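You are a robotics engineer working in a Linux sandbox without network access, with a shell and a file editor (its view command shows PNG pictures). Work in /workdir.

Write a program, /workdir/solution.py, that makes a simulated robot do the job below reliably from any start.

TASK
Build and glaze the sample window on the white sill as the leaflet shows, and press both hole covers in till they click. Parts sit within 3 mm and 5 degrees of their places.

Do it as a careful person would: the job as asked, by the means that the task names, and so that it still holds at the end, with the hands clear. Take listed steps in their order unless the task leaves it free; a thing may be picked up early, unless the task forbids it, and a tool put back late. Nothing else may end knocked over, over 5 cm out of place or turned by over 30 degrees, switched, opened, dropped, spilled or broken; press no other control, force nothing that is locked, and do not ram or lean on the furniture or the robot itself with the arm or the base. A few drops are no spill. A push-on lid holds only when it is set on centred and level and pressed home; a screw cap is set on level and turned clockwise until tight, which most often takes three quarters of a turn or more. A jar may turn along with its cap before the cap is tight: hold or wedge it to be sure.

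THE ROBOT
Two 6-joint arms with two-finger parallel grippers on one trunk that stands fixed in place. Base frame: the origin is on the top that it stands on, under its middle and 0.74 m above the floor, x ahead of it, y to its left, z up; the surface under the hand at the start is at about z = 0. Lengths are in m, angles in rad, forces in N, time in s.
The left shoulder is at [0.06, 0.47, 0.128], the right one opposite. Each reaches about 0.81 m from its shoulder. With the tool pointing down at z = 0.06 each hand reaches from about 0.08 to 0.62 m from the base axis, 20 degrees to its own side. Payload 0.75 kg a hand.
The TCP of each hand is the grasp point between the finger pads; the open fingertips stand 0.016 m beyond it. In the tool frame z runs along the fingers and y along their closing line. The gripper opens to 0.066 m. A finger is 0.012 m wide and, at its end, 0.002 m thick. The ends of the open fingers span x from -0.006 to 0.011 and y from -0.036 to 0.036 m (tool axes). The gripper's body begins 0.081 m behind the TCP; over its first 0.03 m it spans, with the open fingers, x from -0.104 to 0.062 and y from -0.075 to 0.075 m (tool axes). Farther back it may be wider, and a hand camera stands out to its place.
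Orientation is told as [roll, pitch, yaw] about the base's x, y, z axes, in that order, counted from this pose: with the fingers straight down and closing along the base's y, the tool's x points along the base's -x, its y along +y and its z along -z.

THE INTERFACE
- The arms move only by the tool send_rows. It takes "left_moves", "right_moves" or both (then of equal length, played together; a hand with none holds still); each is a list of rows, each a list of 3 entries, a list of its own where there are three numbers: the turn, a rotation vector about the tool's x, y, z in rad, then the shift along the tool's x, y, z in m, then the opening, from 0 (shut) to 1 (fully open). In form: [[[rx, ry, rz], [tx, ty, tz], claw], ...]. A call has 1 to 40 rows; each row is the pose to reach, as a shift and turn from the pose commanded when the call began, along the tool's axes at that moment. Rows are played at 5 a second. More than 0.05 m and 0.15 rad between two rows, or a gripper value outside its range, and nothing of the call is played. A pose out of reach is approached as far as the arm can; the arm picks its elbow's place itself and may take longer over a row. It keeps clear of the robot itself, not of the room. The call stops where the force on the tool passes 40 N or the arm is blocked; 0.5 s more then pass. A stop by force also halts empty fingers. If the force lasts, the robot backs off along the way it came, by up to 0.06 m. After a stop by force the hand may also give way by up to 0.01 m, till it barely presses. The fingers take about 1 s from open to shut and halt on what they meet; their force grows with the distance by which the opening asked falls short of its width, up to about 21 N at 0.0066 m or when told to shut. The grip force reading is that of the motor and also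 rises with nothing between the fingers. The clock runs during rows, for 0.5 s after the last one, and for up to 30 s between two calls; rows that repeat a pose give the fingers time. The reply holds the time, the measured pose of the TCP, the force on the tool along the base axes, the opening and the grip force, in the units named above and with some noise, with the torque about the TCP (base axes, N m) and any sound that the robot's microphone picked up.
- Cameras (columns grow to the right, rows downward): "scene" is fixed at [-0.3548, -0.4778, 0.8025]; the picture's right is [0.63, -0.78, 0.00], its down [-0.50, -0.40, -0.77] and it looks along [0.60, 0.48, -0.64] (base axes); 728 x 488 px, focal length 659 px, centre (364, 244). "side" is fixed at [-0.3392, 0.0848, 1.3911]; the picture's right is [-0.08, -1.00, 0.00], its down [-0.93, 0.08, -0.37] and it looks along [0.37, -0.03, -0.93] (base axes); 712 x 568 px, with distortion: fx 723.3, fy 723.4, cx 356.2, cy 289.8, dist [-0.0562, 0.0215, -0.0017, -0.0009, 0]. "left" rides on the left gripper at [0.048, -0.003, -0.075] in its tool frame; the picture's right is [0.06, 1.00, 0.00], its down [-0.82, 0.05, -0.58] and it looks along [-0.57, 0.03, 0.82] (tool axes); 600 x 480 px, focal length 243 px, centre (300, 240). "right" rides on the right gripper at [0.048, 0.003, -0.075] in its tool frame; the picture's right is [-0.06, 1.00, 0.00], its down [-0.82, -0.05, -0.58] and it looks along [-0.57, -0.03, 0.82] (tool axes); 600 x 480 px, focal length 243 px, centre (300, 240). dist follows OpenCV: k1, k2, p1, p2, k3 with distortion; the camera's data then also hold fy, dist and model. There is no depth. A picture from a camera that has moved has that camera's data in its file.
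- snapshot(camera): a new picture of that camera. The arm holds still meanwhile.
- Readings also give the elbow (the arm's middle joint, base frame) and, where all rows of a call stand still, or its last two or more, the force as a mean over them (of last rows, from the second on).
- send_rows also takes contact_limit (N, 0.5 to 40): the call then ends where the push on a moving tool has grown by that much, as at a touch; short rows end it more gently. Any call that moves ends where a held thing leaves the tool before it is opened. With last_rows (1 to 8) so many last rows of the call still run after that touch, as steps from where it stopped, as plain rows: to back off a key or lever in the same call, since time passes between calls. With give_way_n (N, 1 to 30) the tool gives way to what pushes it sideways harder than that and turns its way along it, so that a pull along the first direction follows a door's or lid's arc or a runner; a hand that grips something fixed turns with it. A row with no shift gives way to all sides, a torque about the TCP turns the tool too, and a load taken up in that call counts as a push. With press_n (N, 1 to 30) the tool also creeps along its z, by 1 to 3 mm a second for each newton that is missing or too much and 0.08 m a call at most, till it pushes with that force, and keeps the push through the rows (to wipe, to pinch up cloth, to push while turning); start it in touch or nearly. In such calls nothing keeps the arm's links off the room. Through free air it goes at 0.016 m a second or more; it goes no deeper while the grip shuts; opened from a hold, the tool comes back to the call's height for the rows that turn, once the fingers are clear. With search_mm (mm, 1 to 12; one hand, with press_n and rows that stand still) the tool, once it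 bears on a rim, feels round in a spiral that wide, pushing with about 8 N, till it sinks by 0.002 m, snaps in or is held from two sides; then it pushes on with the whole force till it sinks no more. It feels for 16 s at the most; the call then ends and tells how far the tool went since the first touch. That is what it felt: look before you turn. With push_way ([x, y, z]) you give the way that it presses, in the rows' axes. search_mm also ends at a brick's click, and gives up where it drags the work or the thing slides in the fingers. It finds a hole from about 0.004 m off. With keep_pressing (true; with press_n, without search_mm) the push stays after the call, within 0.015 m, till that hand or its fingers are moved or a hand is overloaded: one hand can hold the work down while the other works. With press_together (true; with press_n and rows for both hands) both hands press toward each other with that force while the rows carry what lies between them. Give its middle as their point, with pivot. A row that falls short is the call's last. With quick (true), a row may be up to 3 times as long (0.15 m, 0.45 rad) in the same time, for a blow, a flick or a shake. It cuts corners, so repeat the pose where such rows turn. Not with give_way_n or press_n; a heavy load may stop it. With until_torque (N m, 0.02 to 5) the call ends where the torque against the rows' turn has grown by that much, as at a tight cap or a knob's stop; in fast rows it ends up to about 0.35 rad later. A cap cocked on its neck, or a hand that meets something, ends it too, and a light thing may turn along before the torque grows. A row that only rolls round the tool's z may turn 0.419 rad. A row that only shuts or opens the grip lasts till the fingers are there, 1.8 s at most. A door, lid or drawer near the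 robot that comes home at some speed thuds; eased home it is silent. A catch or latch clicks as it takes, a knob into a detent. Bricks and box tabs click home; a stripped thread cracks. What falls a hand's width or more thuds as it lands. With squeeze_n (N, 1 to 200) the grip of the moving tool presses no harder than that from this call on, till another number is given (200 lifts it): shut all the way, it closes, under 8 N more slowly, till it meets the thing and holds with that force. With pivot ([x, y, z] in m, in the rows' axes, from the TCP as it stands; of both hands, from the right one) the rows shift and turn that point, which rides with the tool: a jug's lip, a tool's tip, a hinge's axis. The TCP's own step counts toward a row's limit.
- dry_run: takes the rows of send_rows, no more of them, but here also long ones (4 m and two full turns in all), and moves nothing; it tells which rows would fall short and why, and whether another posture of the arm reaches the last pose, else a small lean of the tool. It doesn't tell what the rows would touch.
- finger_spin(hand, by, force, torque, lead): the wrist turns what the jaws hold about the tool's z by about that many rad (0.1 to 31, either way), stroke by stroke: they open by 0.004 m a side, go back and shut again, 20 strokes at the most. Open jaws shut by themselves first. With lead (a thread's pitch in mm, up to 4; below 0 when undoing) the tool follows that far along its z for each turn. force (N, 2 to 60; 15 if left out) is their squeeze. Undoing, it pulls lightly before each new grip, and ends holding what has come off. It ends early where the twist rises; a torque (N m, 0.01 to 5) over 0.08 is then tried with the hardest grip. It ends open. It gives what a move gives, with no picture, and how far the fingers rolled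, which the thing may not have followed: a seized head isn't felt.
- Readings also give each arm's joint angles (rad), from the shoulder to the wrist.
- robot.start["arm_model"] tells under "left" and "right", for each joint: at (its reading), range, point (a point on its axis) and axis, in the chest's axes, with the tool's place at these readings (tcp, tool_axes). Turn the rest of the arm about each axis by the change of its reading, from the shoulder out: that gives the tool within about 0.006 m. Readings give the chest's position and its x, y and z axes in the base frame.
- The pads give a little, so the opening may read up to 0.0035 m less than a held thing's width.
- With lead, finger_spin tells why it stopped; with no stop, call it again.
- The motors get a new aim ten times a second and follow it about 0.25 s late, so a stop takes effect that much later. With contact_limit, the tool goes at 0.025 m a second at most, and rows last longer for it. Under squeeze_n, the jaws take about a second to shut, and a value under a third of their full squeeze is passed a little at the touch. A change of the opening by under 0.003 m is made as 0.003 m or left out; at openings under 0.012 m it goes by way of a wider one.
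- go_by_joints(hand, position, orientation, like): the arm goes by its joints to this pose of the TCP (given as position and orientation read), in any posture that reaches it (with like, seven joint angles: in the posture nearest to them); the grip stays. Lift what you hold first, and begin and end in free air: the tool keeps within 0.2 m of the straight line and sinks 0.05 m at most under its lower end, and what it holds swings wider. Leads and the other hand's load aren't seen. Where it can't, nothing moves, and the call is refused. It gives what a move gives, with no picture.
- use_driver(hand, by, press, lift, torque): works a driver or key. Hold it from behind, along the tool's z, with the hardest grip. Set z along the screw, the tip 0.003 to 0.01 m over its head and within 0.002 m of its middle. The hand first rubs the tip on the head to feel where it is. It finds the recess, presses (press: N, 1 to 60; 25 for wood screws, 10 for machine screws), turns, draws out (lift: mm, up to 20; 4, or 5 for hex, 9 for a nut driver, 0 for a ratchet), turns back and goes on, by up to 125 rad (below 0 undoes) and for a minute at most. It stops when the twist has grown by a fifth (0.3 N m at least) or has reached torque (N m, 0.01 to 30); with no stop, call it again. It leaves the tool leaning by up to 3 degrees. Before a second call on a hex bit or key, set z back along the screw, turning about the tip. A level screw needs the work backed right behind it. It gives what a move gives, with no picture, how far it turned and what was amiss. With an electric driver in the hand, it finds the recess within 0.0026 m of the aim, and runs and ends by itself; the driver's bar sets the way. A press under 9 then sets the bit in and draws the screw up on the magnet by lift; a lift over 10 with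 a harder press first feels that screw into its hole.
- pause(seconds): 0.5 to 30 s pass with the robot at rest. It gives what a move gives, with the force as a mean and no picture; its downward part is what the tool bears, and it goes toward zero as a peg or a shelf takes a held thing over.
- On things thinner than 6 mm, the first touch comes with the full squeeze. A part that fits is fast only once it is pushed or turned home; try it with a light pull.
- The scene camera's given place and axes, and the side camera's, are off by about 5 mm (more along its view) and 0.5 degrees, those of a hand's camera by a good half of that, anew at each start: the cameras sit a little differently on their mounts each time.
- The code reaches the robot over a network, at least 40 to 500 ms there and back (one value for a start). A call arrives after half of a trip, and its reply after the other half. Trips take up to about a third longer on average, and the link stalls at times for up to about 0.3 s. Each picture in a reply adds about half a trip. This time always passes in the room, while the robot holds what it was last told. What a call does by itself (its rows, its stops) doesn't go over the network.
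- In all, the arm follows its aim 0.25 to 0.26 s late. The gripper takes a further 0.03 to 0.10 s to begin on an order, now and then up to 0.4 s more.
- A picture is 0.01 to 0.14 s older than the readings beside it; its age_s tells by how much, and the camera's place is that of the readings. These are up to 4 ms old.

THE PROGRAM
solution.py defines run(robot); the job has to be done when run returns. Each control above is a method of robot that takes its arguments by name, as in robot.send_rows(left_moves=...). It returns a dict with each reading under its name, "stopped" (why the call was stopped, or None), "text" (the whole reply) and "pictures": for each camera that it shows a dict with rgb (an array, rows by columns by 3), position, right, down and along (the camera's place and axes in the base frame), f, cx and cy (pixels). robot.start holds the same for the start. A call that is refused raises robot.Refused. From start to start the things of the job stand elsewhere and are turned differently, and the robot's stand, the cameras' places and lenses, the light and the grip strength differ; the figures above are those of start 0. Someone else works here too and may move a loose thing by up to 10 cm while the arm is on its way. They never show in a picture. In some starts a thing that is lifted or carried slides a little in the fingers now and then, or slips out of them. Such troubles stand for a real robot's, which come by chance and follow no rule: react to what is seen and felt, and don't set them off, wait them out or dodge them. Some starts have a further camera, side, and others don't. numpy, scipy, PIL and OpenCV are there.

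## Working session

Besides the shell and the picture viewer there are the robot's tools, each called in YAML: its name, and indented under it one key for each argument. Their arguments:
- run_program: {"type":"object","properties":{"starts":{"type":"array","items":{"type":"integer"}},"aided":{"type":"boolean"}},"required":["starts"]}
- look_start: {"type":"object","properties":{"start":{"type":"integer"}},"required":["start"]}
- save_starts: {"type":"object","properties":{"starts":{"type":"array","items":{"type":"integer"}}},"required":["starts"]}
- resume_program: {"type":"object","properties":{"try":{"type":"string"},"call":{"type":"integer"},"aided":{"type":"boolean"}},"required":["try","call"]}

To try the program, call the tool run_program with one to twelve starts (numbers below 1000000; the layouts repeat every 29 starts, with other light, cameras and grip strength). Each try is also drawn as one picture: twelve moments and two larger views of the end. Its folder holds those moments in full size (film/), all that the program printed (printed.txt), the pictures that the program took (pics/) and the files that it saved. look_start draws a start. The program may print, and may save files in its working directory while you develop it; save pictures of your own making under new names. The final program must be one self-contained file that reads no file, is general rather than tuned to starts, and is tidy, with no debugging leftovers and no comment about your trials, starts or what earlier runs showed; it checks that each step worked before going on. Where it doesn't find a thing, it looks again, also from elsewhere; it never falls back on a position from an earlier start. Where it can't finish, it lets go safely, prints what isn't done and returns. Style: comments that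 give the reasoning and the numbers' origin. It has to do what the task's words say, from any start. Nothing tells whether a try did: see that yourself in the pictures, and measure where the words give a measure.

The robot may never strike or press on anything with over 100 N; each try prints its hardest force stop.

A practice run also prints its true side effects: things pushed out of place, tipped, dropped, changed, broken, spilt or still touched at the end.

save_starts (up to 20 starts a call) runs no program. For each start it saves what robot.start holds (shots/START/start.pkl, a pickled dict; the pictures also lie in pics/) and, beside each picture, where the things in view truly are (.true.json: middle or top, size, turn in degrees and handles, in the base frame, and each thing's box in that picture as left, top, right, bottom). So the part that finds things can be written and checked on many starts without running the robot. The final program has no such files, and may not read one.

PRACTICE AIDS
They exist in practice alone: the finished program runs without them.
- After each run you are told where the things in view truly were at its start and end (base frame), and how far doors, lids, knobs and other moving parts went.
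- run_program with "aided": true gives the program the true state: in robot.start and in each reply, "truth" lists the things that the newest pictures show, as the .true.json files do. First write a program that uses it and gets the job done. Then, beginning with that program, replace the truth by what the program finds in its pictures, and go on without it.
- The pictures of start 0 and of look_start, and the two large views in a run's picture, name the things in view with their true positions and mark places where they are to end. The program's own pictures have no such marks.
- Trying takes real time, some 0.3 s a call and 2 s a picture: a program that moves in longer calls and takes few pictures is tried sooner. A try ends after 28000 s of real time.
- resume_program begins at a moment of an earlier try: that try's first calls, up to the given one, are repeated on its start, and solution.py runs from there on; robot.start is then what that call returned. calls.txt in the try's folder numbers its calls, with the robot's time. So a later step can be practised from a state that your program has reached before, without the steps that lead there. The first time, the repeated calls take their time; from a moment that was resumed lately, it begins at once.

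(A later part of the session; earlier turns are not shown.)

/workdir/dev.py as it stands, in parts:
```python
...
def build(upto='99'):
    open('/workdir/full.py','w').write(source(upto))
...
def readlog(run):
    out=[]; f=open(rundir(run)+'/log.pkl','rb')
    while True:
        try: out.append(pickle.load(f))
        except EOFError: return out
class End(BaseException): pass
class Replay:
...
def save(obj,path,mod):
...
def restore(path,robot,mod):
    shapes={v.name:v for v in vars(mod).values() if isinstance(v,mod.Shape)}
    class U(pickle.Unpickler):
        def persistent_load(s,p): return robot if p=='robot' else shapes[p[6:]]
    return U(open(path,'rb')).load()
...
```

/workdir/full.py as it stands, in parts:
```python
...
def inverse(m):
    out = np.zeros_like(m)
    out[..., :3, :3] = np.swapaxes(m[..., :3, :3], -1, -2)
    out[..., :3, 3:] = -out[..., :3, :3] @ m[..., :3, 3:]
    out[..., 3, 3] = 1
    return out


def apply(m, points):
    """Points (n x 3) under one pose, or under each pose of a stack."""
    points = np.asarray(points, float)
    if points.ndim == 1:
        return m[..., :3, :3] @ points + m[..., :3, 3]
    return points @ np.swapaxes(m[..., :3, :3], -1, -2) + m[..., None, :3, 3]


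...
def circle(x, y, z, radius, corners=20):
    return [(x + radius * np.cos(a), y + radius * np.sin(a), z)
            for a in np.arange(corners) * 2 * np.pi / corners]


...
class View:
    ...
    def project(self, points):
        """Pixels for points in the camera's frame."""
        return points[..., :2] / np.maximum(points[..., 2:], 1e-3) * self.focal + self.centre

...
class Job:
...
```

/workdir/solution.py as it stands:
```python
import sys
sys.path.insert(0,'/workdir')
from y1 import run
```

View /workdir/v/w.png

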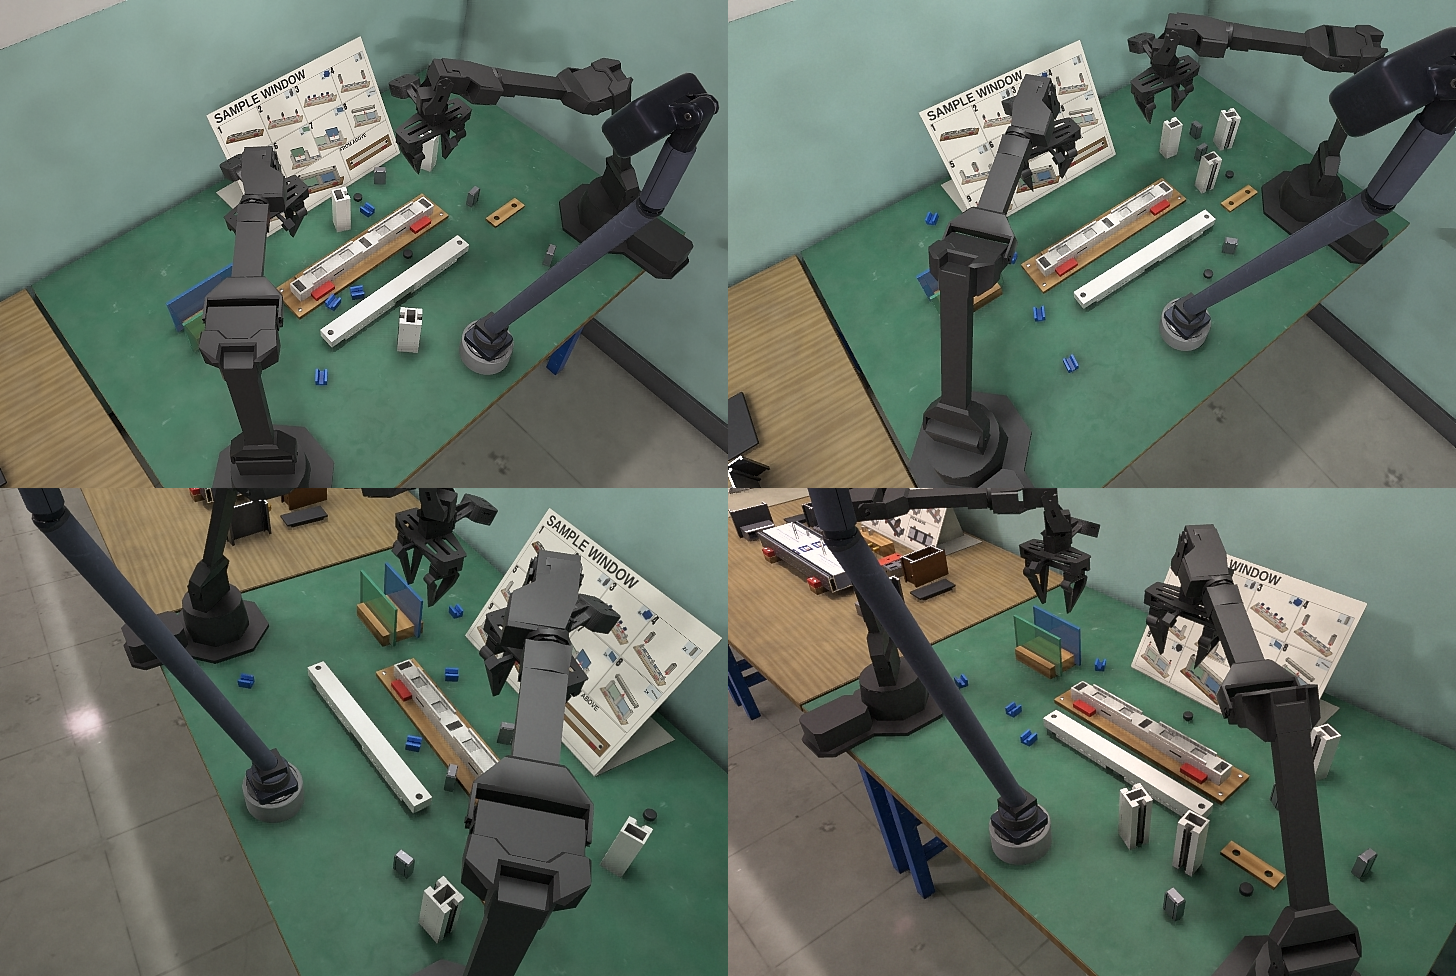

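```bash
cd /workdir; tail -5 runs/024_start4/spy.txt; python - <<'EOF'
import dev
L=dev.readlog('/workdir/runs/024_start4')
for n in (50,51,52):
    nm,k,r=L[n]; print(n,nm,{a:len(b) if isinstance(b,list) else b for a,b in k.items()},r.get('text','')[:700]); print()
EOF
grep -n -A45 "PLAN right stile" runs/024_start3/spy.txt | cut -c1-220
```

```text
  45 r to [ 233. -256.  258.]  
  47 r to [ 404. -160.  257.]  
  49 r to [ 506. -385.  250.]  
  51 r to [ 183. -507.  189.]  out of reach
  52 r to [ 337. -453.  288.]  
50 snapshot {'camera': 'right'} taken

51 send_rows {'right_moves': 17} time: 115.9
left_position: [0.3318, 0.4513, 0.289]
left_orientation: [0.002, 0.037, -0.054]
left_contact_force: [2.2, -0.3, 0.1]
left_wrist_torque: [0.02, -0.03, 0.01]
left_finger_gap: 0.066
left_gripper_force: 0.0
left_joint angles: [0.07, -0.244, 0.0, 1.632, -0.002, 1.792, 0.016]
left_elbow: [0.0451, 0.4708, 0.4339]
right_position: [0.1808, -0.4961, 0.1835]
right_orientation: [0.251, -0.6, -0.613]
right_contact_force: [2.8, -3.1, 3.6]
right_wrist_torque: [-0.28, -0.08, -0.19]
right_finger_gap: 0.066
right_gripper_force: 0.0
right_joint angles: [-0.934, -1.354, 0.0, 2.611, 0.428, 1.4, -0.367]
right_elbow: [-0.1071, -0.245, 0.25]
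right hand out of reach, approached as far as the arm can: row

52 send_rows {'right_moves': 11} time: 119.0
left_position: [0.3317, 0.4513, 0.289]
left_orientation: [0.002, 0.037, -0.054]
left_contact_force: [1.1, -0.2, 0.8]
left_wrist_torque: [-0.02, -0.02, -0.04]
left_finger_gap: 0.066
left_gripper_force: 0.0
left_joint angles: [0.07, -0.244, 0.0, 1.632, -0.002, 1.792, 0.016]
left_elbow: [0.0451, 0.4708, 0.4339]
right_position: [0.3239, -0.4521, 0.2872]
right_orientation: [0.033, 0.063, -0.035]
right_contact_force: [-6.8, 0.0, -5.7]
right_wrist_torque: [0.11, -0.3, 0.02]
right_finger_gap: 0.066
right_gripper_force: 0.1
right_joint angles: [0.04, -0.258, 0.0, 1.651, 0.038, 1.81, 0.084]
right_elbow: [0.0413, -0.4709, 0.4331]
right joints allow a turn about the tool's z of: [2.967, -3.1

231:284 PLAN right stile right from [ 266. -449.   52.] tilt 0/0 w 36 pad [0.0 0.0 66.0] cost 1.3 direct (0s, t=304)
232-  285 l to [339. 450. 287.]  
233-  286 r to [ 275. -446.  123.]  
234-  287 _loose stile 0.56/32 [-5.6 -5.1 -0.0 -0.0 0.0 -1.9] 
235-  288 r dz -22.7 miss [0.4 -0.1 -0.8] rot [0.1 0.2 0.1] Fz 5  
236-  289 r dz -13.2 miss [-0.5 -0.3 -0.4] rot [0.1 0.2 -0.1] Fz 4  
237-  290 r dz -9.6 miss [0.1 1.0 0.4] rot [0.1 -0.2 -0.1] Fz 5  
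238-  291 _loose stile 0.57/19 [1.4 -1.0 0.1 0.1 0.0 3.0] 
239-  293 grip 0.0 -> 40.6 moved [0.3 0.3 -0.2] 
240-293 TROUBLE the fingers did not close on the stile
241-  truth [0.292, 0.243, 0.092] yaw -90.0 tilt 0 [0.04, 0.144]
242-  truth [-0.008, -0.338, 0.052] yaw -160.0 tilt 0 [0.0, 0.104]
243-  295 grip 54.6 -> 54.2 moved [0.2 0.1 0.0] 
244-  296 r dz 45.0 miss [-0.3 -0.2 -0.1] rot [0.0 -0.3 -0.0] Fz -6  
245:350 PLAN right stile right from [ 262. -447.   52.] tilt 30/30 w 36 pad [0.0 0.0 66.0] cost 2.7 direct (7s, t=319)
246-  351 r to [ 299. -445.  116.]  
247-  352 _loose stile 0.65/20 [2.7 2.1 -0.0 -0.0 0.0 -1.8] 
248-  353 r dz -21.6 miss [0.0 0.5 -0.0] rot [-0.1 0.1 0.1] Fz 5  
249-  354 r dz -12.1 miss [-0.7 0.5 -0.3] rot [0.1 -0.0 -0.1] Fz 1  
250-  355 r dz -8.3 miss [-0.2 -0.1 0.2] rot [0.0 -0.2 0.0] Fz 4  
251-  356 _loose stile 0.42/10 [0.9 -1.0 0.0 0.0 0.0 -3.8] 
252-356 TROUBLE the stile is not where it was
253-  truth [0.292, 0.243, 0.092] yaw -90.0 tilt 0 [0.04, 0.144]
254-  truth [-0.008, -0.338, 0.052] yaw -160.0 tilt 0 [0.0, 0.104]
255-  357 r to [ 341. -451.  286.]  
256-  358 l to [114. 104. 217.]  
257-  360 l to [ 59. 253. 219.]  
258-  363 l to [412. 138. 220.]  
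259-  365 l to [515. 364. 213.]  
260-  367 l to [372. 537. 217.]  
261-  369 l to [341. 453. 286.]  
262-  370 r to [ 111. -108.  213.]  
263-  372 r to [ 248. -235.  213.]  
264-  374 r to [ 412. -135.  213.]  
265-  376 r to [ 520. -364.  206.]  
266-  378 r to [ 267. -513.  188.]  
267-  380 r to [ 365. -360.  213.]  
268-381 search 11 views 2s: stile [ -23 -354   16] up-0.0
269-  389 r to [ 342. -452.  285.]  
```

```bash
cd /workdir; grep -n "search" runs/024_start3/spy.txt | cut -c1-900; python - <<'EOF'
import dev
L=dev.readlog('/workdir/runs/024_start3')
seen={}
for nm,k,r in L[:54]:
    for t in r.get('truth') or []: seen[(t['name'],tuple(t['centre']))]=t['yaw']
for k,v in sorted(seen.items()): print(k,v)
EOF
sed -n 1,60p runs/024_start3/spy.txt | grep " to " | head -30; cat g1.py
```

```text
27:52 search 24 views 26s: rack [350 414  18] up1.0; tray [ 174 -256    4] up1.0; spigot [ 244 -239   24] up1.0; spigot [  27 -230   23] up1.0; spigot [ 349 -180   23] up1.0; setting [404  77   9] up1.0; setting [476 490  13] up1.0; setting [395 184  11] up1.0; setting [151 312  11] up1.0; stile [ 347 -330   53] up1.0; stile [ 266 -449   52] up1.0; mullion [ 263 -451   53] up1.0; green p [320 415  56] up1.0; blue pa [380 416  56] up1.0; head ra [179  58  18] up1.0; hole co [ 249 -309    9] up1.0; hole co [ 310 -237    8] up1.0
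268:381 search 11 views 2s: stile [ -23 -354   16] up-0.0
('black hole cover', (0.246, -0.309, 0.008)) 71.0
('black hole cover', (0.308, -0.236, 0.008)) -147.0
('blue setting block', (0.151, 0.313, 0.009)) 163.0
('blue setting block', (0.394, 0.183, 0.009)) -70.0
('blue setting block', (0.402, 0.077, 0.009)) -93.0
('blue setting block', (0.478, 0.491, 0.009)) -5.0
('blue tinted pane', (0.381, 0.415, 0.055)) -90.0
('frame spigot', (0.025, -0.227, 0.023)) -122.0
('frame spigot', (0.241, -0.238, 0.023)) 121.0
('frame spigot', (0.347, -0.179, 0.023)) -140.0
('green tinted pane', (0.321, 0.415, 0.055)) -90.0
('leaflet', (0.543, 0.062, 0.133)) -89.0
('white head rail', (0.178, 0.058, 0.019)) 100.0
('white window mullion', (0.259, -0.451, 0.052)) 91.0
('white window stile', (-0.008, -0.338, 0.052)) -160.0
('white window stile', (0.344, -0.331, 0.052)) 7.0
  1 r to [ 342. -450.  288.]  
  2 l to [291. 183. 206.]  
  4 l to [295. 156. 173.]  
  6 l to [282. 121. 153.]  
  8 l to [244. 176. 151.]  
  10 l to [283. 244. 148.]  
  13 l to [253. 162. 164.]  
  15 l to [108.  79. 256.]  
  17 l to [ 36. 275. 259.]  
  19 l to [402. 164. 259.]  
  21 l to [499. 384. 251.]  
  23 l to [345. 533. 257.]  
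  25 l to [383. 383. 260.]  
  27 l to [342. 450. 289.]  
  28 r to [281. -36. 206.]  
  30 r to [286. -43. 176.]  
  32 r to [286.  17. 145.]  
  34 r to [253. -39. 141.]  
  36 r to [ 292. -107.  143.]  
  39 r to [260. -29. 162.]  
  41 r to [111. -79. 244.]  
  43 r to [ 227. -251.  252.]  
  45 r to [ 397. -157.  252.]  
  47 r to [ 499. -381.  246.]  
  49 r to [ 223. -503.  209.]  
  51 r to [ 381. -379.  252.]  
  53 r to [ 342. -451.  288.]  
  54 l to [ 324. -161.   84.]  
  63 l to [288. 249. 114.]  
  76 l to [340. 450. 289.]  
# detection on saved surveys
import dev; dev.build()
import full,tr,sys,time,glob
from full import *
def compare(s,k,T=None):
    T=T or dev.truth(full,tr.things(k%29)); out=[]; bad=0; D=[]
    for t in s.parts:
        if t.pose is None: out.append(t.shape.name[:5]+' MISSING'); bad+=1; continue
        c=[p for sh,p in T if sh is t.shape]
        if not c: out.append(t.shape.name[:5]+' ?'); continue
        p=min(c,key=lambda p:norm(p[:2,3]-t.pose[:2,3])); d=(apply(t.pose,t.shape.middle)-apply(p,t.shape.middle))*1e3; per=360 if t.shape is STILE else 180
        y=0 if t.shape is COVER else ((yaw_of(t.pose)-yaw_of(p))/DEG+per/2)%per-per/2
        w=norm(d)>8 or abs(y)>8; bad+=w; D.append(d)
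        if w or norm(d)>4: out.append('%s %.0f,%.0f/%.0f%s'%(t.shape.name[:3],*d[:2],y,'!!' if w else ''))
    return bad,' '.join(out),'med',np.median(D,0).round(1)
if __name__=='__main__':
  tf=full.turned_fit
  def c(shape,pose,*a,**k):
    r=tf(shape,pose,*a,**k)
    if V: print('   ',shape.name,(apply(r.pose,shape.middle)[:2]*1e3).round(),'sup %.2f found %.0f gain %.0f'%(r.support,r.found,r.gain))
    return r
  full.turned_fit=c; V='-v' in sys.argv
  for f in [a for a in sys.argv[1:] if a!='-v']:
    k=int(f.split('start')[1]); o=dev.restore(f'runs/{f}/survey.pkl',None,full); room=o.room; room.things=room.things[:1]
    s=Survey(room); s.jig.pose=o.jig.pose; s.leaflet.pose=o.leaflet.pose; s.views=o.views; s.refit_leaflet(); t=time.time(); s.search(o.views)
    L=[t_ for t_ in tr.things(k%29) if t_['name']=='leaflet'][0]
    print(k,'%.0fs'%(time.time()-t),*compare(s,k),'leaf',((apply(s.leaflet.pose,[.0965,0,0])[:2]-L['centre'][:2])*1e3).round(),'tray',None if s.tray.pose is None else s.tray.pose[:2,3],flush=True)
```

```bash
cd /workdir; cat > sv.py <<'EOF'
# replay a run's survey and keep its views
import sys,dev; dev.build()
import full
from full import *
for run in sys.argv[1:]:
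    robot=dev.Replay('/workdir/runs/'+run); job=Job(robot); s=job.survey
    def stop(): raise dev.End('ok')
    s.refit_leaflet=stop
    try: s.run()
    except (dev.End,Trouble) as e: print(run,e,len(s.views))
    del s.refit_leaflet
    dev.save(s,'/workdir/runs/%s/survey.pkl'%run,full)
EOF
timeout 550 python sv.py 024_start3; python - <<'EOF'
import dev,full,cv2,numpy as np
from full import *
s=dev.restore('/workdir/runs/024_start3/survey.pkl',None,full)
p=np.array([-.008,-.338,.052]); ims=[]
for v in s.views:
    c=apply(inverse(v.pose),p); uv=v.project(c)
    if c[2]>0 and (uv>-20).all() and (uv<v.size+20).all() and c[2]<.6:
        im=v.rgb[...,::-1].copy(); cv2.circle(im,tuple(uv.astype(int).tolist()),40,(0,0,255)); ims.append(im)
print(len(ims)); ims=ims[-6:]
while len(ims)%3: ims.append(ims[0]*0)
cv2.imwrite('/workdir/v/w.png',np.vstack([np.hstack(ims[i:i+3]) for i in range(0,len(ims),3)]))
EOF
```

```text
024_start3 ok 24
4
```

View /workdir/v/w.png

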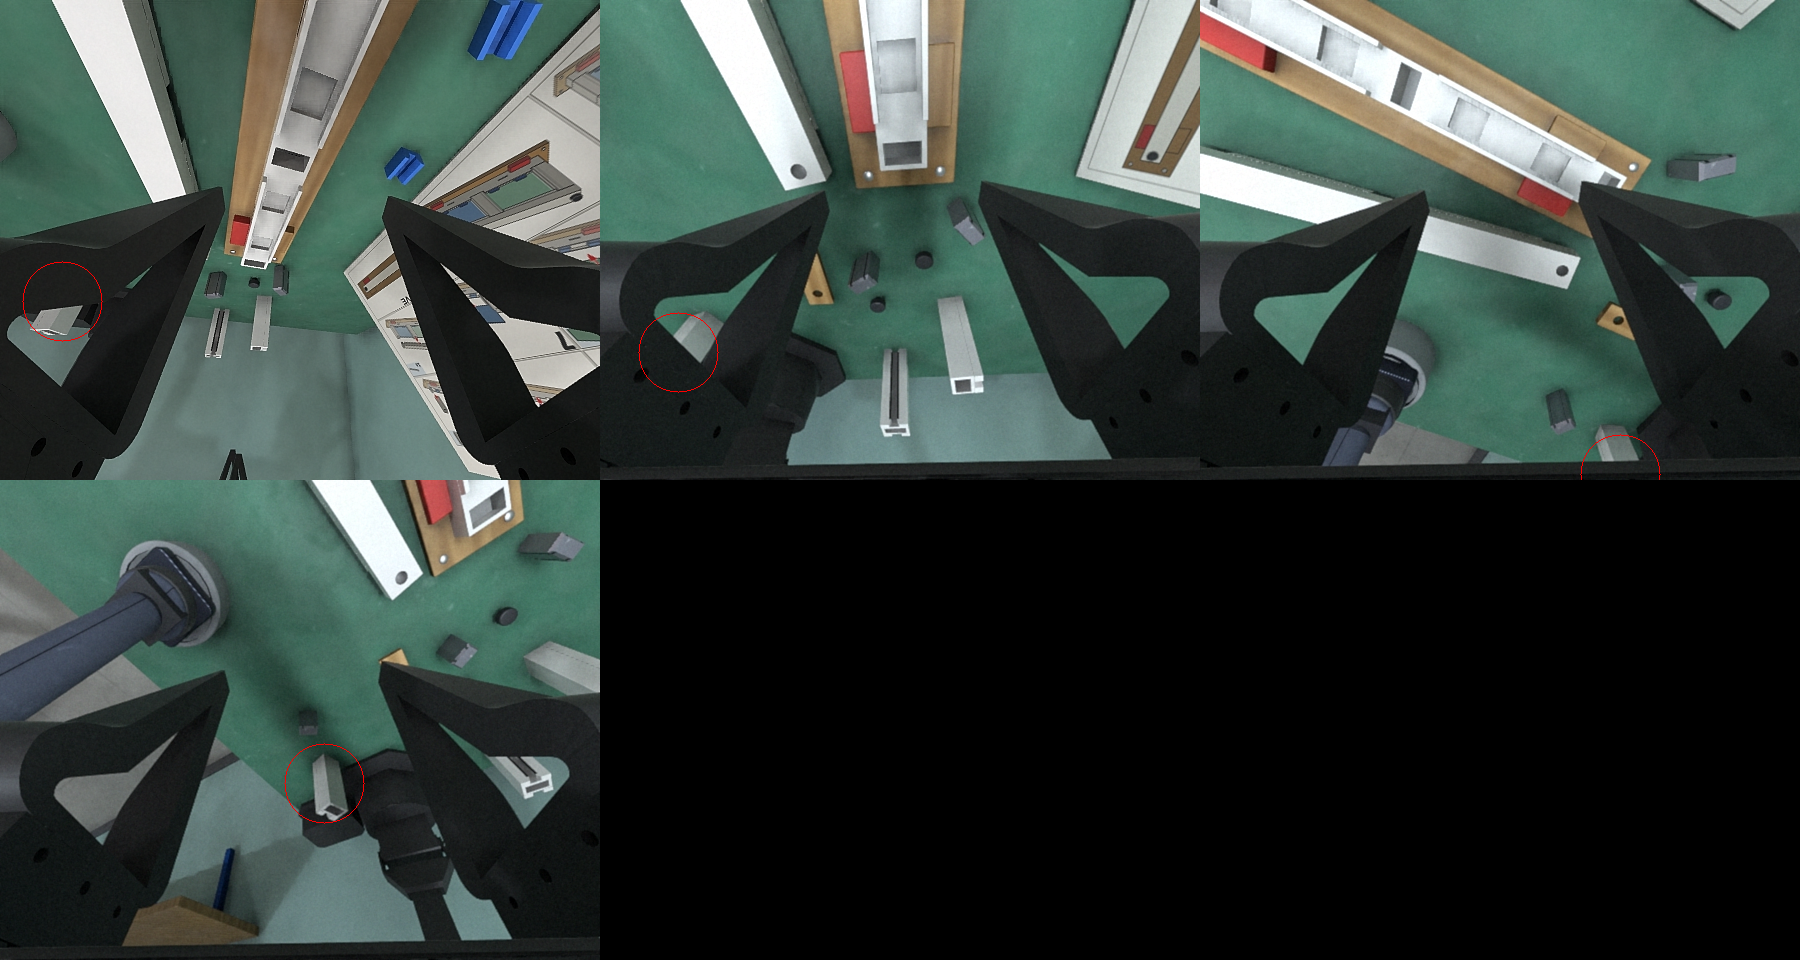

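```bash
cd /workdir; grep -n -A32 "^14[0-9] PLAN\|^15[0-9] PLAN\|^16[0-9] PLAN" runs/024_start6/spy.txt | cut -c1-220 | head -50; ls runs/024_start6/o1[67]*.jpg
```

```text
102:147 PLAN right spigot right from [ 334. -439.   23.] tilt 0/0 w 28 pad [0.0 0.0 30.0] cost 0.3 direct (0s, t=162)
103-  149 r to [ 335. -441.   90.]  
104-  150 _loose spigot 0.70/71 [-1.3 1.5 0.3 -0.0 -0.0 -1.7] 
105-  151 r dz -26.3 miss [1.1 2.2 0.2] rot [-0.1 -0.2 0.4] Fz 5  
106-  152 r dz -14.2 miss [-0.6 1.1 -0.3] rot [0.0 0.4 0.4] Fz 4  
107-  153 r dz -9.7 miss [-0.2 0.6 -0.3] rot [0.0 -0.2 0.5] Fz 4  
108-  154 _loose spigot 0.75/100 [-0.1 0.4 0.4 -0.1 0.0 -0.4] 
109-  156 grip 0.0 -> 26.9 moved [0.3 0.3 -0.4] 
110-  157 r dz 15.0 miss [-1.5 -0.5 -1.4] rot [-0.0 0.4 -0.0] Fz -8  
111-  158 r to [ 351. -161.  117.]  
112-  159 held window 0.81/414 [-0.5 -0.1 -0.2] spigot 0.74/54 [0.6 0.1 0.2 0.0 1.3 0.1] slid [0.6 0.2 1.3] AT [5.6 3.3 58.2 1.2 -1.3 -0.5] TRUE [ 7  1 58] t1
113-  160 r dz -25.3 miss [0.4 -1.3 1.0] rot [-0.1 -0.0 -0.1] Fz 4  
114-  161 held window 0.84/392 [-0.5 0.2 -0.3] spigot 0.73/53 [-0.3 0.2 -0.1 -0.0 -1.1 0.2] slid [-0.3 -0.1 -1.1] AT [0.6 -2.3 34.1 -1.2 -0.2 -0.2] TRUE [ 2 -3 33] t1
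115-  162 r dz -9.1 miss [0.1 -2.0 -0.3] rot [-0.2 -0.1 0.2] Fz 3  
116-  163 r dz -10.7 miss [-0.4 0.5 1.0] rot [0.1 -0.0 0.1] Fz 4  
117-  164 held window 0.84/395 [-0.5 0.3 -0.5] spigot 0.66/36 [-0.2 0.1 0.3 0.0 -0.3 0.1] slid [-0.2 0.3 -0.3] AT [-0.4 0.1 15.0 -0.3 0.0 0.2] TRUE [ 2  0 14] t0
118-  165 r dz -17.0 miss [-0.0 0.5 2.6] rot [0.1 0.1 0.0] Fz 10  
119-  166 held window 0.82/392 [-0.7 0.4 -0.7] spigot 0.69/48 [1.7 0.1 4.0 -0.0 3.4 0.1] slid [2.5 19.0 3.4] AT [0.1 4.7 -18.2 3.3 0.0 0.1] TRUE [1 0 0] t0
120-  167 r dz 13.2 miss [-0.2 3.3 0.6] rot [0.5 0.0 0.4] Fz -4  
121-  168 held window 0.79/381 [-0.4 0.4 -0.3] spigot 0.47/18 [-0.0 -0.1 0.1 0.0 -0.0 0.0] slid [0.8 20.0 -0.0] AT [-0.6 3.2 -24.8 0.5 0.1 0.5] TRUE [ 1  0 14] t2
122-  169 r dz 64.8 miss [-0.8 -1.9 -0.8] rot [-0.0 0.2 0.3] Fz -7  
123-  170 held window 0.75/357 [-0.2 0.1 -0.2] spigot 0.47/43 [1.3 -0.1 0.4 -0.0 -1.3 0.3] slid [1.6 14.4 -14.3] AT [-1.6 -13.9 26.2 -13.5 0.3 0.6] TRUE [ 0 -1 78] t2
124-  171 r dz 6.8 miss [0.9 -0.3 1.5] rot [0.2 -0.4 -0.5] Fz 1  
125-  172 held window 0.75/340 [-0.5 -0.2 0.1] spigot 0.37/41 [-1.8 -0.6 -0.9 0.2 1.1 -0.1] 
126-172 TROUBLE the spigot does not show in the hand as it should
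127-  truth [0.341, 0.02, 0.043] yaw 90.0 tilt 0 [0.02, 0.066]
128-  truth [0.342, -0.163, 0.131] yaw -90.0 tilt 11 [0.106, 0.155]
129-  truth [0.341, 0.198, 0.043] yaw 90.0 tilt 0 [0.02, 0.066]
130-  174 r to [ 352. -293.  132.]  
131-  175 held spigot 0.33/29 [0.1 -0.0 0.2 -0.0 4.8 0.1] 
132-175 TROUBLE the spigot does not show in the hand as it should
133-  truth [0.341, 0.02, 0.043] yaw 90.0 tilt 0 [0.02, 0.066]
134-  truth [0.352, -0.295, 0.116] yaw 150.0 tilt 11 [0.092, 0.141]
runs/024_start6/o161.jpg
runs/024_start6/o164.jpg
runs/024_start6/o166.jpg
runs/024_start6/o168.jpg
runs/024_start6/o170.jpg
runs/024_start6/o172.jpg
runs/024_start6/o175.jpg
runs/024_start6/o177.jpg
runs/024_start6/o179.jpg
```

```bash
cd /workdir; python - <<'EOF'
import cv2,numpy as np
ims=[cv2.imread('/workdir/runs/024_start6/o%d.jpg'%n)[250:750,350:850] for n in (161,164,166,168,170,172)]
cv2.imwrite('/workdir/v/w.png',np.vstack([np.hstack(ims[:3]),np.hstack(ims[3:])]))
EOF
```

```text
(no output)
```

View /workdir/v/w.png

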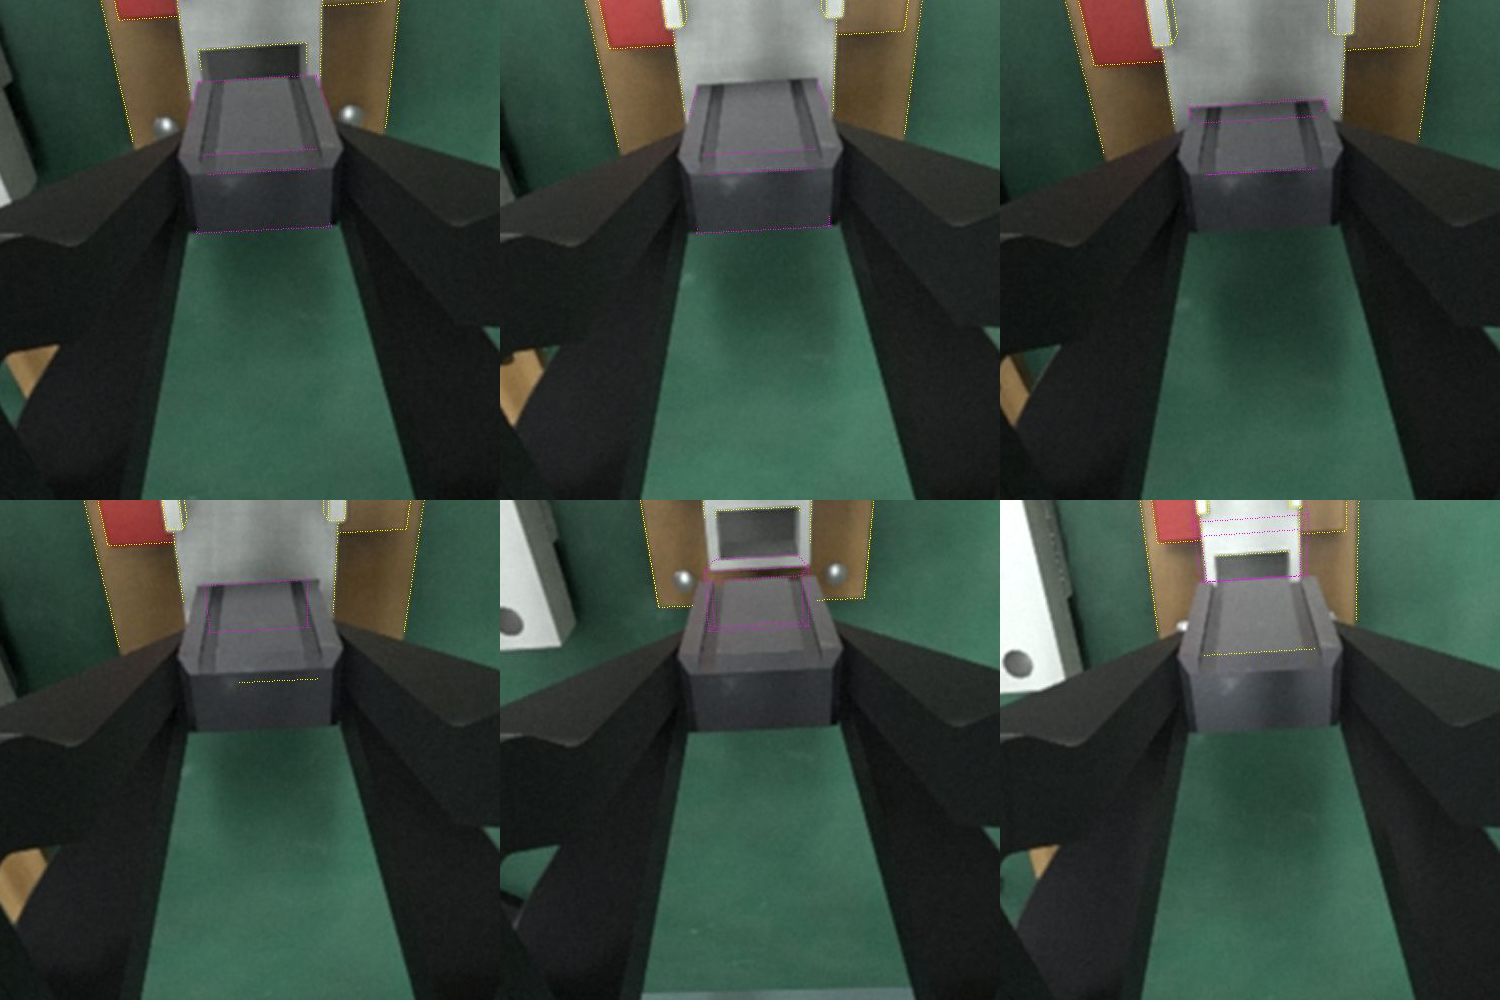

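```bash
cd /workdir; grep -B40 -A2 "TROUBLE the left spigot does not" runs/024_start2/spy.txt | cut -c1-200 | sed 's/held window/h/'; echo; grep -B46 -A1 "TROUBLE the setting block 3 does not" runs/024_start5/spy.txt | cut -c1-200| sed 's/held window/h/' | head -40
```

```text
  60 _loose spigot 0.67/84 [0.6 -0.3 -0.0 0.0 -0.0 -0.4] 
  62 grip 0.0 -> 27.0 moved [0.1 -0.3 -0.1] 
  63 r dz 15.0 miss [-1.3 -1.1 0.2] rot [0.1 0.3 -0.1] Fz -8  
  65 r to [284. 142. 116.]  
  66 h 0.76/382 [-0.1 -0.7 -0.6] spigot 0.70/53 [-0.3 0.2 0.7 0.0 -0.4 0.1] slid [-0.3 0.7 -0.4] AT [-0.7 1.4 57.5 0.1 -0.1 0.5] TRUE [ 5  0 56] t1
  67 r dz -24.5 miss [0.2 -0.6 -0.7] rot [-0.1 -0.2 0.0] Fz -1  
  68 h 0.71/352 [-0.0 -0.9 -0.5] spigot 0.69/50 [-0.3 0.1 0.4 -0.0 -0.7 0.0] slid [-0.3 0.4 -0.7] AT [0.0 -0.9 31.7 -0.9 -0.2 0.1] TRUE [ 5 -2 31] t1
  69 r dz -6.7 miss [-0.8 0.6 0.7] rot [0.1 0.0 -0.1] Fz -0  
  70 r dz -11.7 miss [1.5 -0.2 3.9] rot [0.4 0.0 -0.0] Fz 9  
  71 h 0.74/345 [0.4 -1.0 -0.6] spigot 0.64/58 [-1.5 -0.2 1.7 -0.0 0.2 0.0] slid [1.1 -2.5 0.2] AT [0.9 -0.5 20.8 0.5 -0.0 0.0] TRUE [ 7 -2 18] t2
  72 r dz 19.2 miss [0.4 0.4 -0.1] rot [-0.1 -0.1 -0.0] Fz -8  
  73 h 0.74/368 [-0.3 -0.5 -0.6] spigot 0.69/50 [1.3 -0.0 -1.4 0.0 -0.5 -0.0] slid [-1.3 2.8 -0.5] AT [2.2 -0.5 36.7 -0.1 -0.0 -0.0] TRUE [ 7 -2 37] t2
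  74 r dz -3.7 miss [0.9 -0.2 0.2] rot [0.2 0.0 -0.1] Fz -1  
  75 h 0.72/354 [-0.1 -1.0 -0.8] spigot 0.76/68 [0.2 0.0 -0.4 -0.0 -0.0 0.0] slid [0.2 -0.4 -0.0] AT [0.8 0.2 33.8 0.1 0.0 -0.1] TRUE [ 6 -2 33] t2
  76 r dz -8.8 miss [0.8 1.2 1.2] rot [0.3 0.1 -0.1] Fz 4  
  77 r dz -12.2 miss [1.0 0.3 5.4] rot [0.2 -0.0 0.0] Fz 10  
  78 h 0.72/334 [0.2 -0.9 -0.6] spigot 0.76/71 [0.6 -0.1 -1.7 0.0 -0.1 -0.0] slid [0.6 -1.7 -0.1] AT [0.6 -0.3 21.0 0.2 -0.0 0.1] TRUE [ 6 -1 19] t2
  79 r dz 19.0 miss [0.4 0.3 -1.0] rot [-0.2 -0.1 -0.2] Fz -7  
  80 h 0.73/363 [-0.1 -0.8 -0.4] spigot 0.74/55 [-0.1 0.1 0.4 -0.0 -0.0 0.0] slid [-0.1 0.4 -0.0] AT [1.6 0.0 38.5 -0.1 -0.1 -0.2] TRUE [ 7 -1 37] t2
  81 r dz -5.5 miss [1.3 -0.4 1.7] rot [-0.1 -0.2 0.0] Fz 2  
  82 h 0.73/360 [0.1 -0.6 -0.5] spigot 0.70/54 [-0.3 0.0 1.0 -0.0 0.2 0.1] slid [-0.3 1.0 0.2] AT [1.1 -0.3 33.7 0.1 -0.2 -0.0] TRUE [ 6 -2 33] t2
  83 r dz -8.7 miss [0.2 -0.7 -0.6] rot [-0.1 0.1 0.0] Fz 1  
  84 r dz -10.4 miss [-0.1 0.3 5.4] rot [0.2 0.2 -0.1] Fz 10  
  85 h 0.72/336 [0.3 -0.9 -0.6] spigot 0.79/73 [0.7 0.2 -1.8 -0.0 -0.5 0.2] slid [0.7 -1.8 -0.5] AT [-0.1 -0.1 21.4 -0.3 0.2 -0.1] TRUE [ 5 -1 19] t1
  86 r dz 18.6 miss [0.6 -0.2 -0.1] rot [-0.2 0.0 -0.2] Fz -7  
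  87 h 0.72/357 [-0.3 -0.7 -0.5] spigot 0.75/71 [-0.1 0.1 0.9 -0.0 0.6 0.2] slid [-0.1 0.9 0.6] AT [1.1 0.2 39.0 -0.0 0.3 -0.3] TRUE [ 6 -2 37] t1
  88 r dz -6.0 miss [-0.1 0.7 0.4] rot [0.2 -0.1 0.0] Fz -2  
  89 h 0.71/350 [-0.2 -0.7 -0.7] spigot 0.76/71 [0.3 0.2 -1.3 -0.0 -0.8 0.2] slid [0.3 -1.3 -0.8] AT [0.1 -0.3 34.9 -0.6 -0.1 -0.0] TRUE [ 5 -1 32] t1
  90 r dz -9.9 miss [-1.1 1.0 2.1] rot [-0.0 -0.1 0.3] Fz 1  
  91 r dz -13.1 miss [0.5 3.7 9.1] rot [1.3 -0.1 -0.1] Fz 13  
  92 h 0.71/334 [0.4 -0.9 -0.7] spigot 0.62/58 [-0.0 -0.0 0.6 -0.0 0.7 0.1] slid [-0.0 0.6 0.7] AT [-0.3 4.6 22.6 2.3 -0.1 -0.0] TRUE [ 5  3 20] t3
  93 r dz 17.5 miss [-0.7 -2.1 -1.5] rot [-0.2 -0.1 -0.0] Fz -6  
  94 h 0.72/363 [-0.3 -0.6 -0.8] spigot 0.71/66 [-0.2 -0.1 -1.5 -0.0 -3.3 0.1] slid [-0.2 -1.5 -3.3] AT [-0.2 -0.4 39.7 -1.3 -0.3 -0.1] TRUE [ 5  0 36] t3
  95 r dz -6.7 miss [-0.4 -0.1 -0.3] rot [-0.0 0.2 -0.3] Fz -1  
  96 h 0.70/329 [0.1 -0.7 -0.6] spigot 0.70/67 [-2.5 -0.2 2.9 -0.0 -0.5 0.1] slid [0.4 -1.2 -0.5] AT [-0.8 -0.7 33.8 -0.4 0.3 -0.2] TRUE [ 5  0 29] t4
  97 r dz -8.8 miss [-0.7 1.3 1.6] rot [0.3 0.1 0.2] Fz 5  
  98 r dz -12.6 miss [0.6 3.7 10.6] rot [1.1 -0.1 0.1] Fz 10  
  99 h 0.72/331 [0.6 -1.0 -0.9] spigot 0.62/44 [3.2 -0.1 -1.6 -0.0 4.2 0.1] slid [-4.8 11.1 4.2] AT [0.2 8.7 13.1 5.3 -0.1 0.0] TRUE [ 6  4 20] t6
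  100 r dz 26.9 miss [-0.7 -0.8 -4.5] rot [-0.2 -0.0 -0.0] Fz -7  
  101 h 0.71/348 [-0.1 -0.5 -0.2] spigot 0.62/42 [0.1 0.0 -0.1 -0.0 1.1 0.1] slid [0.1 -0.1 1.1] AT [0.4 8.2 35.1 6.0 -0.0 0.1] TRUE [ 6  3 42] t5
101 TROUBLE the left spigot does not go in
  truth [0.332, -0.378, 0.023] yaw 0.0 tilt 0 [0.0, 0.046]
  truth [0.401, -0.427, 0.023] yaw -91.0 tilt 0 [0.0, 0.046]

  203 h 0.79/931 [-0.5 0.1 0.3] settin 0.84/70 [0.7 0.1 -1.2 0.0 0.9 -0.1] slid [0.7 -1.2 0.9] AT [1.0 -0.1 41.7 -0.3 0.8 0.2] TRUE [ 3  0 41] t0
  204 l dz -23.7 miss [0.8 0.4 -0.1] rot [-0.3 0.3 0.1] Fz -1  
  205 h 0.74/808 [-0.7 -0.1 0.3] settin 0.83/69 [0.8 0.2 -1.3 0.0 0.1 -0.2] slid [0.8 -1.3 0.1] AT [-0.4 0.8 18.5 -0.5 0.2 0.1] TRUE [ 3  0 17] t1
  206 l dz -8.5 miss [0.0 -1.0 1.7] rot [-0.3 -0.3 0.1] Fz 0  
  207 l dz -13.7 miss [0.0 -1.1 8.0] rot [-0.2 -0.7 -0.4] Fz 12  
  208 h 0.67/676 [-0.6 -0.2 0.3] settin 0.94/58 [-0.5 0.1 0.7 0.0 -0.5 -0.1] slid [-0.5 0.7 -0.5] AT [0.8 -1.0 5.7 -0.2 -1.0 -0.5] TRUE [ 3 -1  5] t2
  209 l dz -10.7 miss [0.8 -1.0 10.7] rot [-0.2 -0.9 -0.5] Fz 16  
  210 h 0.68/676 [-0.8 -0.2 0.3] settin 0.94/59 [-0.6 0.1 0.9 0.0 -0.4 -0.1] slid [-0.6 0.9 -0.4] AT [2.1 -1.1 5.3 -0.2 -1.3 -0.4] TRUE [ 3 -1  5] t2
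  211 l dz 19.7 miss [0.4 0.6 -0.5] rot [0.2 0.2 0.1] Fz -6  
  212 h 0.75/855 [-0.5 0.1 0.4] settin 0.91/75 [0.9 0.3 -1.4 0.0 0.7 -0.2] slid [0.9 -1.4 0.7] AT [0.8 -0.4 25.0 0.1 -0.4 -0.1] TRUE [ 4 -1 24] t2
  213 l dz -7.0 miss [-0.6 0.3 0.0] rot [-0.1 -0.1 0.3] Fz -1  
  214 h 0.75/817 [-0.8 -0.2 0.3] settin 0.80/66 [0.1 -0.1 -0.2 0.0 -0.3 -0.1] slid [0.1 -0.2 -0.3] AT [-0.5 0.2 18.3 -0.2 -0.6 0.2] TRUE [ 2  0 17] t1
  215 l dz -8.3 miss [-0.1 -0.2 -2.0] rot [0.2 0.1 -0.3] Fz -0  
  216 l dz -10.0 miss [0.4 -1.3 7.9] rot [-0.2 -0.7 -0.5] Fz 11  
  217 h 0.66/665 [-0.7 -0.1 0.3] settin 0.92/58 [-0.5 0.1 0.8 0.0 -0.4 -0.1] slid [-0.5 0.8 -0.4] AT [1.2 -1.2 5.5 -0.3 -0.8 -0.7] TRUE [ 3 -1  5] t2
  218 l dz -10.5 miss [1.2 -1.1 10.5] rot [-0.3 -1.0 -0.6] Fz 13  
  219 h 0.67/667 [-0.7 -0.1 0.6] settin 0.96/61 [-1.0 0.0 1.5 0.0 -0.7 -0.1] slid [-1.0 1.5 -0.7] AT [3.0 -1.1 4.4 -0.3 -1.8 -0.6] TRUE [ 3 -1  5] t2
  220 l dz 20.6 miss [0.3 1.0 1.5] rot [0.0 -0.1 0.1] Fz -7  
  221 h 0.77/869 [-0.4 -0.0 0.4] settin 0.86/71 [1.1 0.0 -1.7 0.0 1.0 -0.1] slid [1.1 -1.7 1.0] AT [1.1 -0.2 27.4 -0.2 -0.9 -0.2] TRUE [ 4 -1 27] t2
  222 l dz -9.4 miss [-0.6 -1.5 1.7] rot [-0.5 -0.1 0.0] Fz 4  
  223 h 0.75/820 [-0.4 0.2 0.3] settin 0.83/70 [0.4 0.1 -0.8 0.0 -0.3 -0.1] slid [0.4 -0.8 -0.3] AT [-1.2 -1.6 20.2 -0.6 -0.7 -0.1] TRUE [ 2 -1 18] t2
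  224 l dz -10.2 miss [-0.5 0.8 -2.8] rot [0.2 0.1 -0.1] Fz 1  
  225 l dz -9.2 miss [0.3 -1.5 8.1] rot [-0.1 -0.6 -0.5] Fz 13  
  226 h 0.67/677 [-0.6 -0.3 0.2] settin 0.93/60 [-1.0 0.1 1.6 0.0 -0.4 -0.1] slid [-1.0 1.6 -0.4] AT [2.3 -1.1 5.4 -0.1 -0.9 -0.5] TRUE [ 3 -2  5] t2
  227 l dz -10.4 miss [2.3 -1.1 10.4] rot [-0.2 -0.9 -0.5] Fz 16  
  228 h 0.67/677 [-0.6 -0.2 0.3] settin 0.96/62 [-0.8 0.0 1.2 0.0 -0.5 -0.1] slid [-0.8 1.2 -0.5] AT [3.6 -1.2 4.8 -0.2 -1.4 -0.5] TRUE [ 3 -2  5] t2
  229 l dz 20.2 miss [0.5 -0.1 0.8] rot [-0.1 -0.0 -0.0] Fz -6  
  230 h 0.77/876 [-0.3 0.1 0.2] settin 0.84/70 [0.8 0.1 -1.3 0.0 0.7 -0.0] slid [0.8 -1.3 0.7] AT [2.4 -1.5 26.4 -0.2 -0.6 -0.4] TRUE [ 4 -2 26] t2
  231 l dz -8.5 miss [0.4 -0.7 2.6] rot [-0.1 -0.1 0.0] Fz -4  
  232 h 0.77/853 [-0.6 -0.2 0.6] settin 0.87/73 [0.3 0.1 -0.5 0.0 -0.2 -0.1] slid [0.3 -0.5 -0.2] AT [0.3 -0.3 20.5 -0.2 -0.6 -0.0] TRUE [ 2 -1 21] t1
  233 l dz -10.5 miss [0.7 -0.4 -0.3] rot [-0.1 -0.1 -0.2] Fz 4  
  234 l dz -11.7 miss [1.2 -0.8 7.0] rot [-0.1 -0.8 -0.1] Fz 12  
  235 h 0.69/688 [-0.8 -0.1 0.5] settin 0.94/73 [-0.9 -0.0 1.4 0.0 -1.5 -0.2] slid [-0.9 1.4 -1.5] AT [3.3 -1.1 4.6 -0.2 -2.2 -0.0] TRUE [ 3 -1  5] t2
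  236 l dz -9.6 miss [3.2 -1.2 9.3] rot [-0.4 -1.1 -0.3] Fz 6  
  237 h 0.68/677 [-0.8 0.2 0.4] settin 0.95/74 [0.0 0.1 -0.1 0.0 -0.7 -0.1] slid [0.0 -0.1 -0.7] AT [3.2 -1.3 4.5 -0.4 -1.8 -0.4] TRUE [ 3 -1  5] t2
  238 l dz 20.5 miss [-0.3 0.9 -0.6] rot [0.2 0.3 0.3] Fz -6  
  239 h 0.76/881 [-0.3 0.0 0.3] settin 0.90/87 [0.4 0.1 -0.6 -0.0 -0.0 -0.0] slid [0.4 -0.6 -0.0] AT [1.9 -0.1 24.8 -0.1 -1.5 -0.1] TRUE [ 3  0 25] t2
  240 l dz -6.8 miss [-0.3 -0.7 4.5] rot [-0.5 -0.2 -0.2] Fz 3  
  241 h 0.75/876 [-0.4 -0.3 0.2] settin 0.87/85 [0.3 0.0 -0.4 0.0 0.1 0.0] slid [0.3 -0.4 0.1] AT [-0.6 -0.5 23.0 -0.5 -0.0 -0.2] TRUE [ 2 -1 21] t1
  242 l dz -13.0 miss [1.2 1.1 -3.6] rot [0.4 -0.0 0.2] Fz 2  
```

```bash
cd /workdir; python - <<'EOF'
import cv2,numpy as np
a=[cv2.imread('/workdir/runs/024_start5/o%03d.jpg'%n)[100:700,250:950] for n in (205,208)]
b=[cv2.imread('/workdir/runs/024_start2/o%03d.jpg'%n)[100:700,250:950] for n in (68,71)]
cv2.imwrite('/workdir/v/w.png',np.vstack([np.hstack(a),np.hstack(b)]))
EOF
grep -E "PLAN|truth" runs/024_start2/spy.txt | head -12 | cut -c1-200;  grep -E "PLAN|truth" runs/024_start5/spy.txt | head -24 | cut -c1-200
```

```text
54 PLAN left spigot right from [  79. -218.   24.] tilt 30/30 w 28 pad [0.0 0.0 30.0] cost 1.5 direct (0s, t=93)
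  truth [0.332, -0.378, 0.023] yaw 0.0 tilt 0 [0.0, 0.046]
  truth [0.401, -0.427, 0.023] yaw -91.0 tilt 0 [0.0, 0.046]
  truth [0.291, 0.153, 0.085] yaw 90.0 tilt 5 [0.062, 0.109]
111 PLAN left spigot left from [389.  31.  23.] tilt -0/-0 w 28 pad [0.0 0.0 30.0] cost 0.3 direct (1s, t=147)
  truth [0.291, 0.148, 0.043] yaw 90.0 tilt 0 [0.02, 0.066]
134 PLAN middle spigot right from [ 335. -374.   24.] tilt 8/8 w 16 pad [0.0 0.0 30.0] cost 0.6 direct (1s, t=168)
  truth [0.291, -0.03, 0.043] yaw 90.0 tilt 0 [0.02, 0.066]
157 PLAN right spigot right from [ 405. -421.   24.] tilt 7/8 w 16 pad [0.0 0.0 30.0] cost 0.6 direct (1s, t=187)
  truth [0.291, -0.208, 0.043] yaw -90.0 tilt 0 [0.02, 0.066]
179 PLAN setting block 1 left from [571. 286.  11.] tilt 8/8 w 26 pad [0.0 -5.5 13.0] cost 1.7 direct (1s, t=204)
  truth [0.291, 0.096, 0.044] yaw 90.0 tilt 0 [0.035, 0.053]
54 PLAN left spigot left from [426. -81.  23.] tilt -30/-30 w 16 pad [0.0 0.0 30.0] cost 1.7 direct (2s, t=88)
  truth [0.341, 0.148, 0.043] yaw -90.0 tilt 0 [0.02, 0.066]
77 PLAN middle spigot right from [ 280. -117.   24.] tilt 7/8 w 28 pad [0.0 0.0 30.0] cost 0.7 direct (2s, t=112)
  truth [0.341, -0.03, 0.043] yaw 90.0 tilt 0 [0.02, 0.066]
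101 PLAN right spigot right from [ 125. -221.   24.] tilt -0/-0 w 16 pad [0.0 0.0 30.0] cost 0.3 direct (1s, t=135)
  truth [0.341, -0.208, 0.043] yaw -90.0 tilt 0 [0.02, 0.066]
151 PLAN setting block 1 left from [ 58. 283.  10.] tilt 7/8 w 26 pad [0.0 -5.5 13.0] cost 0.8 direct (3s, t=154)
  truth [0.341, 0.096, 0.044] yaw 90.0 tilt 0 [0.035, 0.053]
172 PLAN setting block 2 left from [552. 272.   9.] tilt -15/-15 w 26 pad [0.0 5.5 13.0] cost 0.9 direct (1s, t=172)
  truth [0.341, 0.022, 0.044] yaw -90.0 tilt 0 [0.035, 0.053]
192 PLAN setting block 3 left from [431. 107.  10.] tilt -30/-30 w 26 pad [0.0 5.5 13.0] cost 2.4 direct (0s, t=189)
  truth [0.341, 0.096, 0.044] yaw 90.0 tilt 0 [0.035, 0.053]
  truth [0.341, 0.022, 0.044] yaw -90.0 tilt 0 [0.035, 0.053]
  truth [0.344, -0.083, 0.069] yaw 91.0 tilt 2 [0.06, 0.078]
  truth [0.268, -0.012, 0.009] yaw -41.0 tilt 0 [0.0, 0.018]
257 PLAN setting block 3 right from [  92. -183.   10.] tilt 0/0 w 26 pad [0.0 -5.5 13.0] cost 0.7 direct (0s, t=242)
  truth [0.341, -0.082, 0.044] yaw 90.0 tilt 0 [0.035, 0.053]
278 PLAN setting block 4 right from [269. -12.   9.] tilt -7/-8 w 26 pad [0.0 5.5 13.0] cost 1.4 direct (1s, t=262)
  truth [0.341, -0.157, 0.044] yaw -90.0 tilt 0 [0.035, 0.053]
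298 PLAN left stile right from [ 301. -343.   53.] tilt -38/-38 w 36 pad [0.0 0.0 66.0] cost 3.9 direct (0s, t=280)
  truth [0.341, 0.144, 0.092] yaw -90.0 tilt 0 [0.04, 0.144]
322 PLAN right stile right from [ 427. -369.   53.] tilt -0/-0 w 36 pad [0.0 0.0 66.0] cost 0.0 direct (0s, t=301)
  truth [0.342, -0.204, 0.092] yaw 90.0 tilt 0 [0.04, 0.144]
348 PLAN mullion right from [ 124. -322.   53.] tilt 15/15 w 36 pad [0.0 0.0 66.0] cost 0.2 direct (0s, t=320)
```

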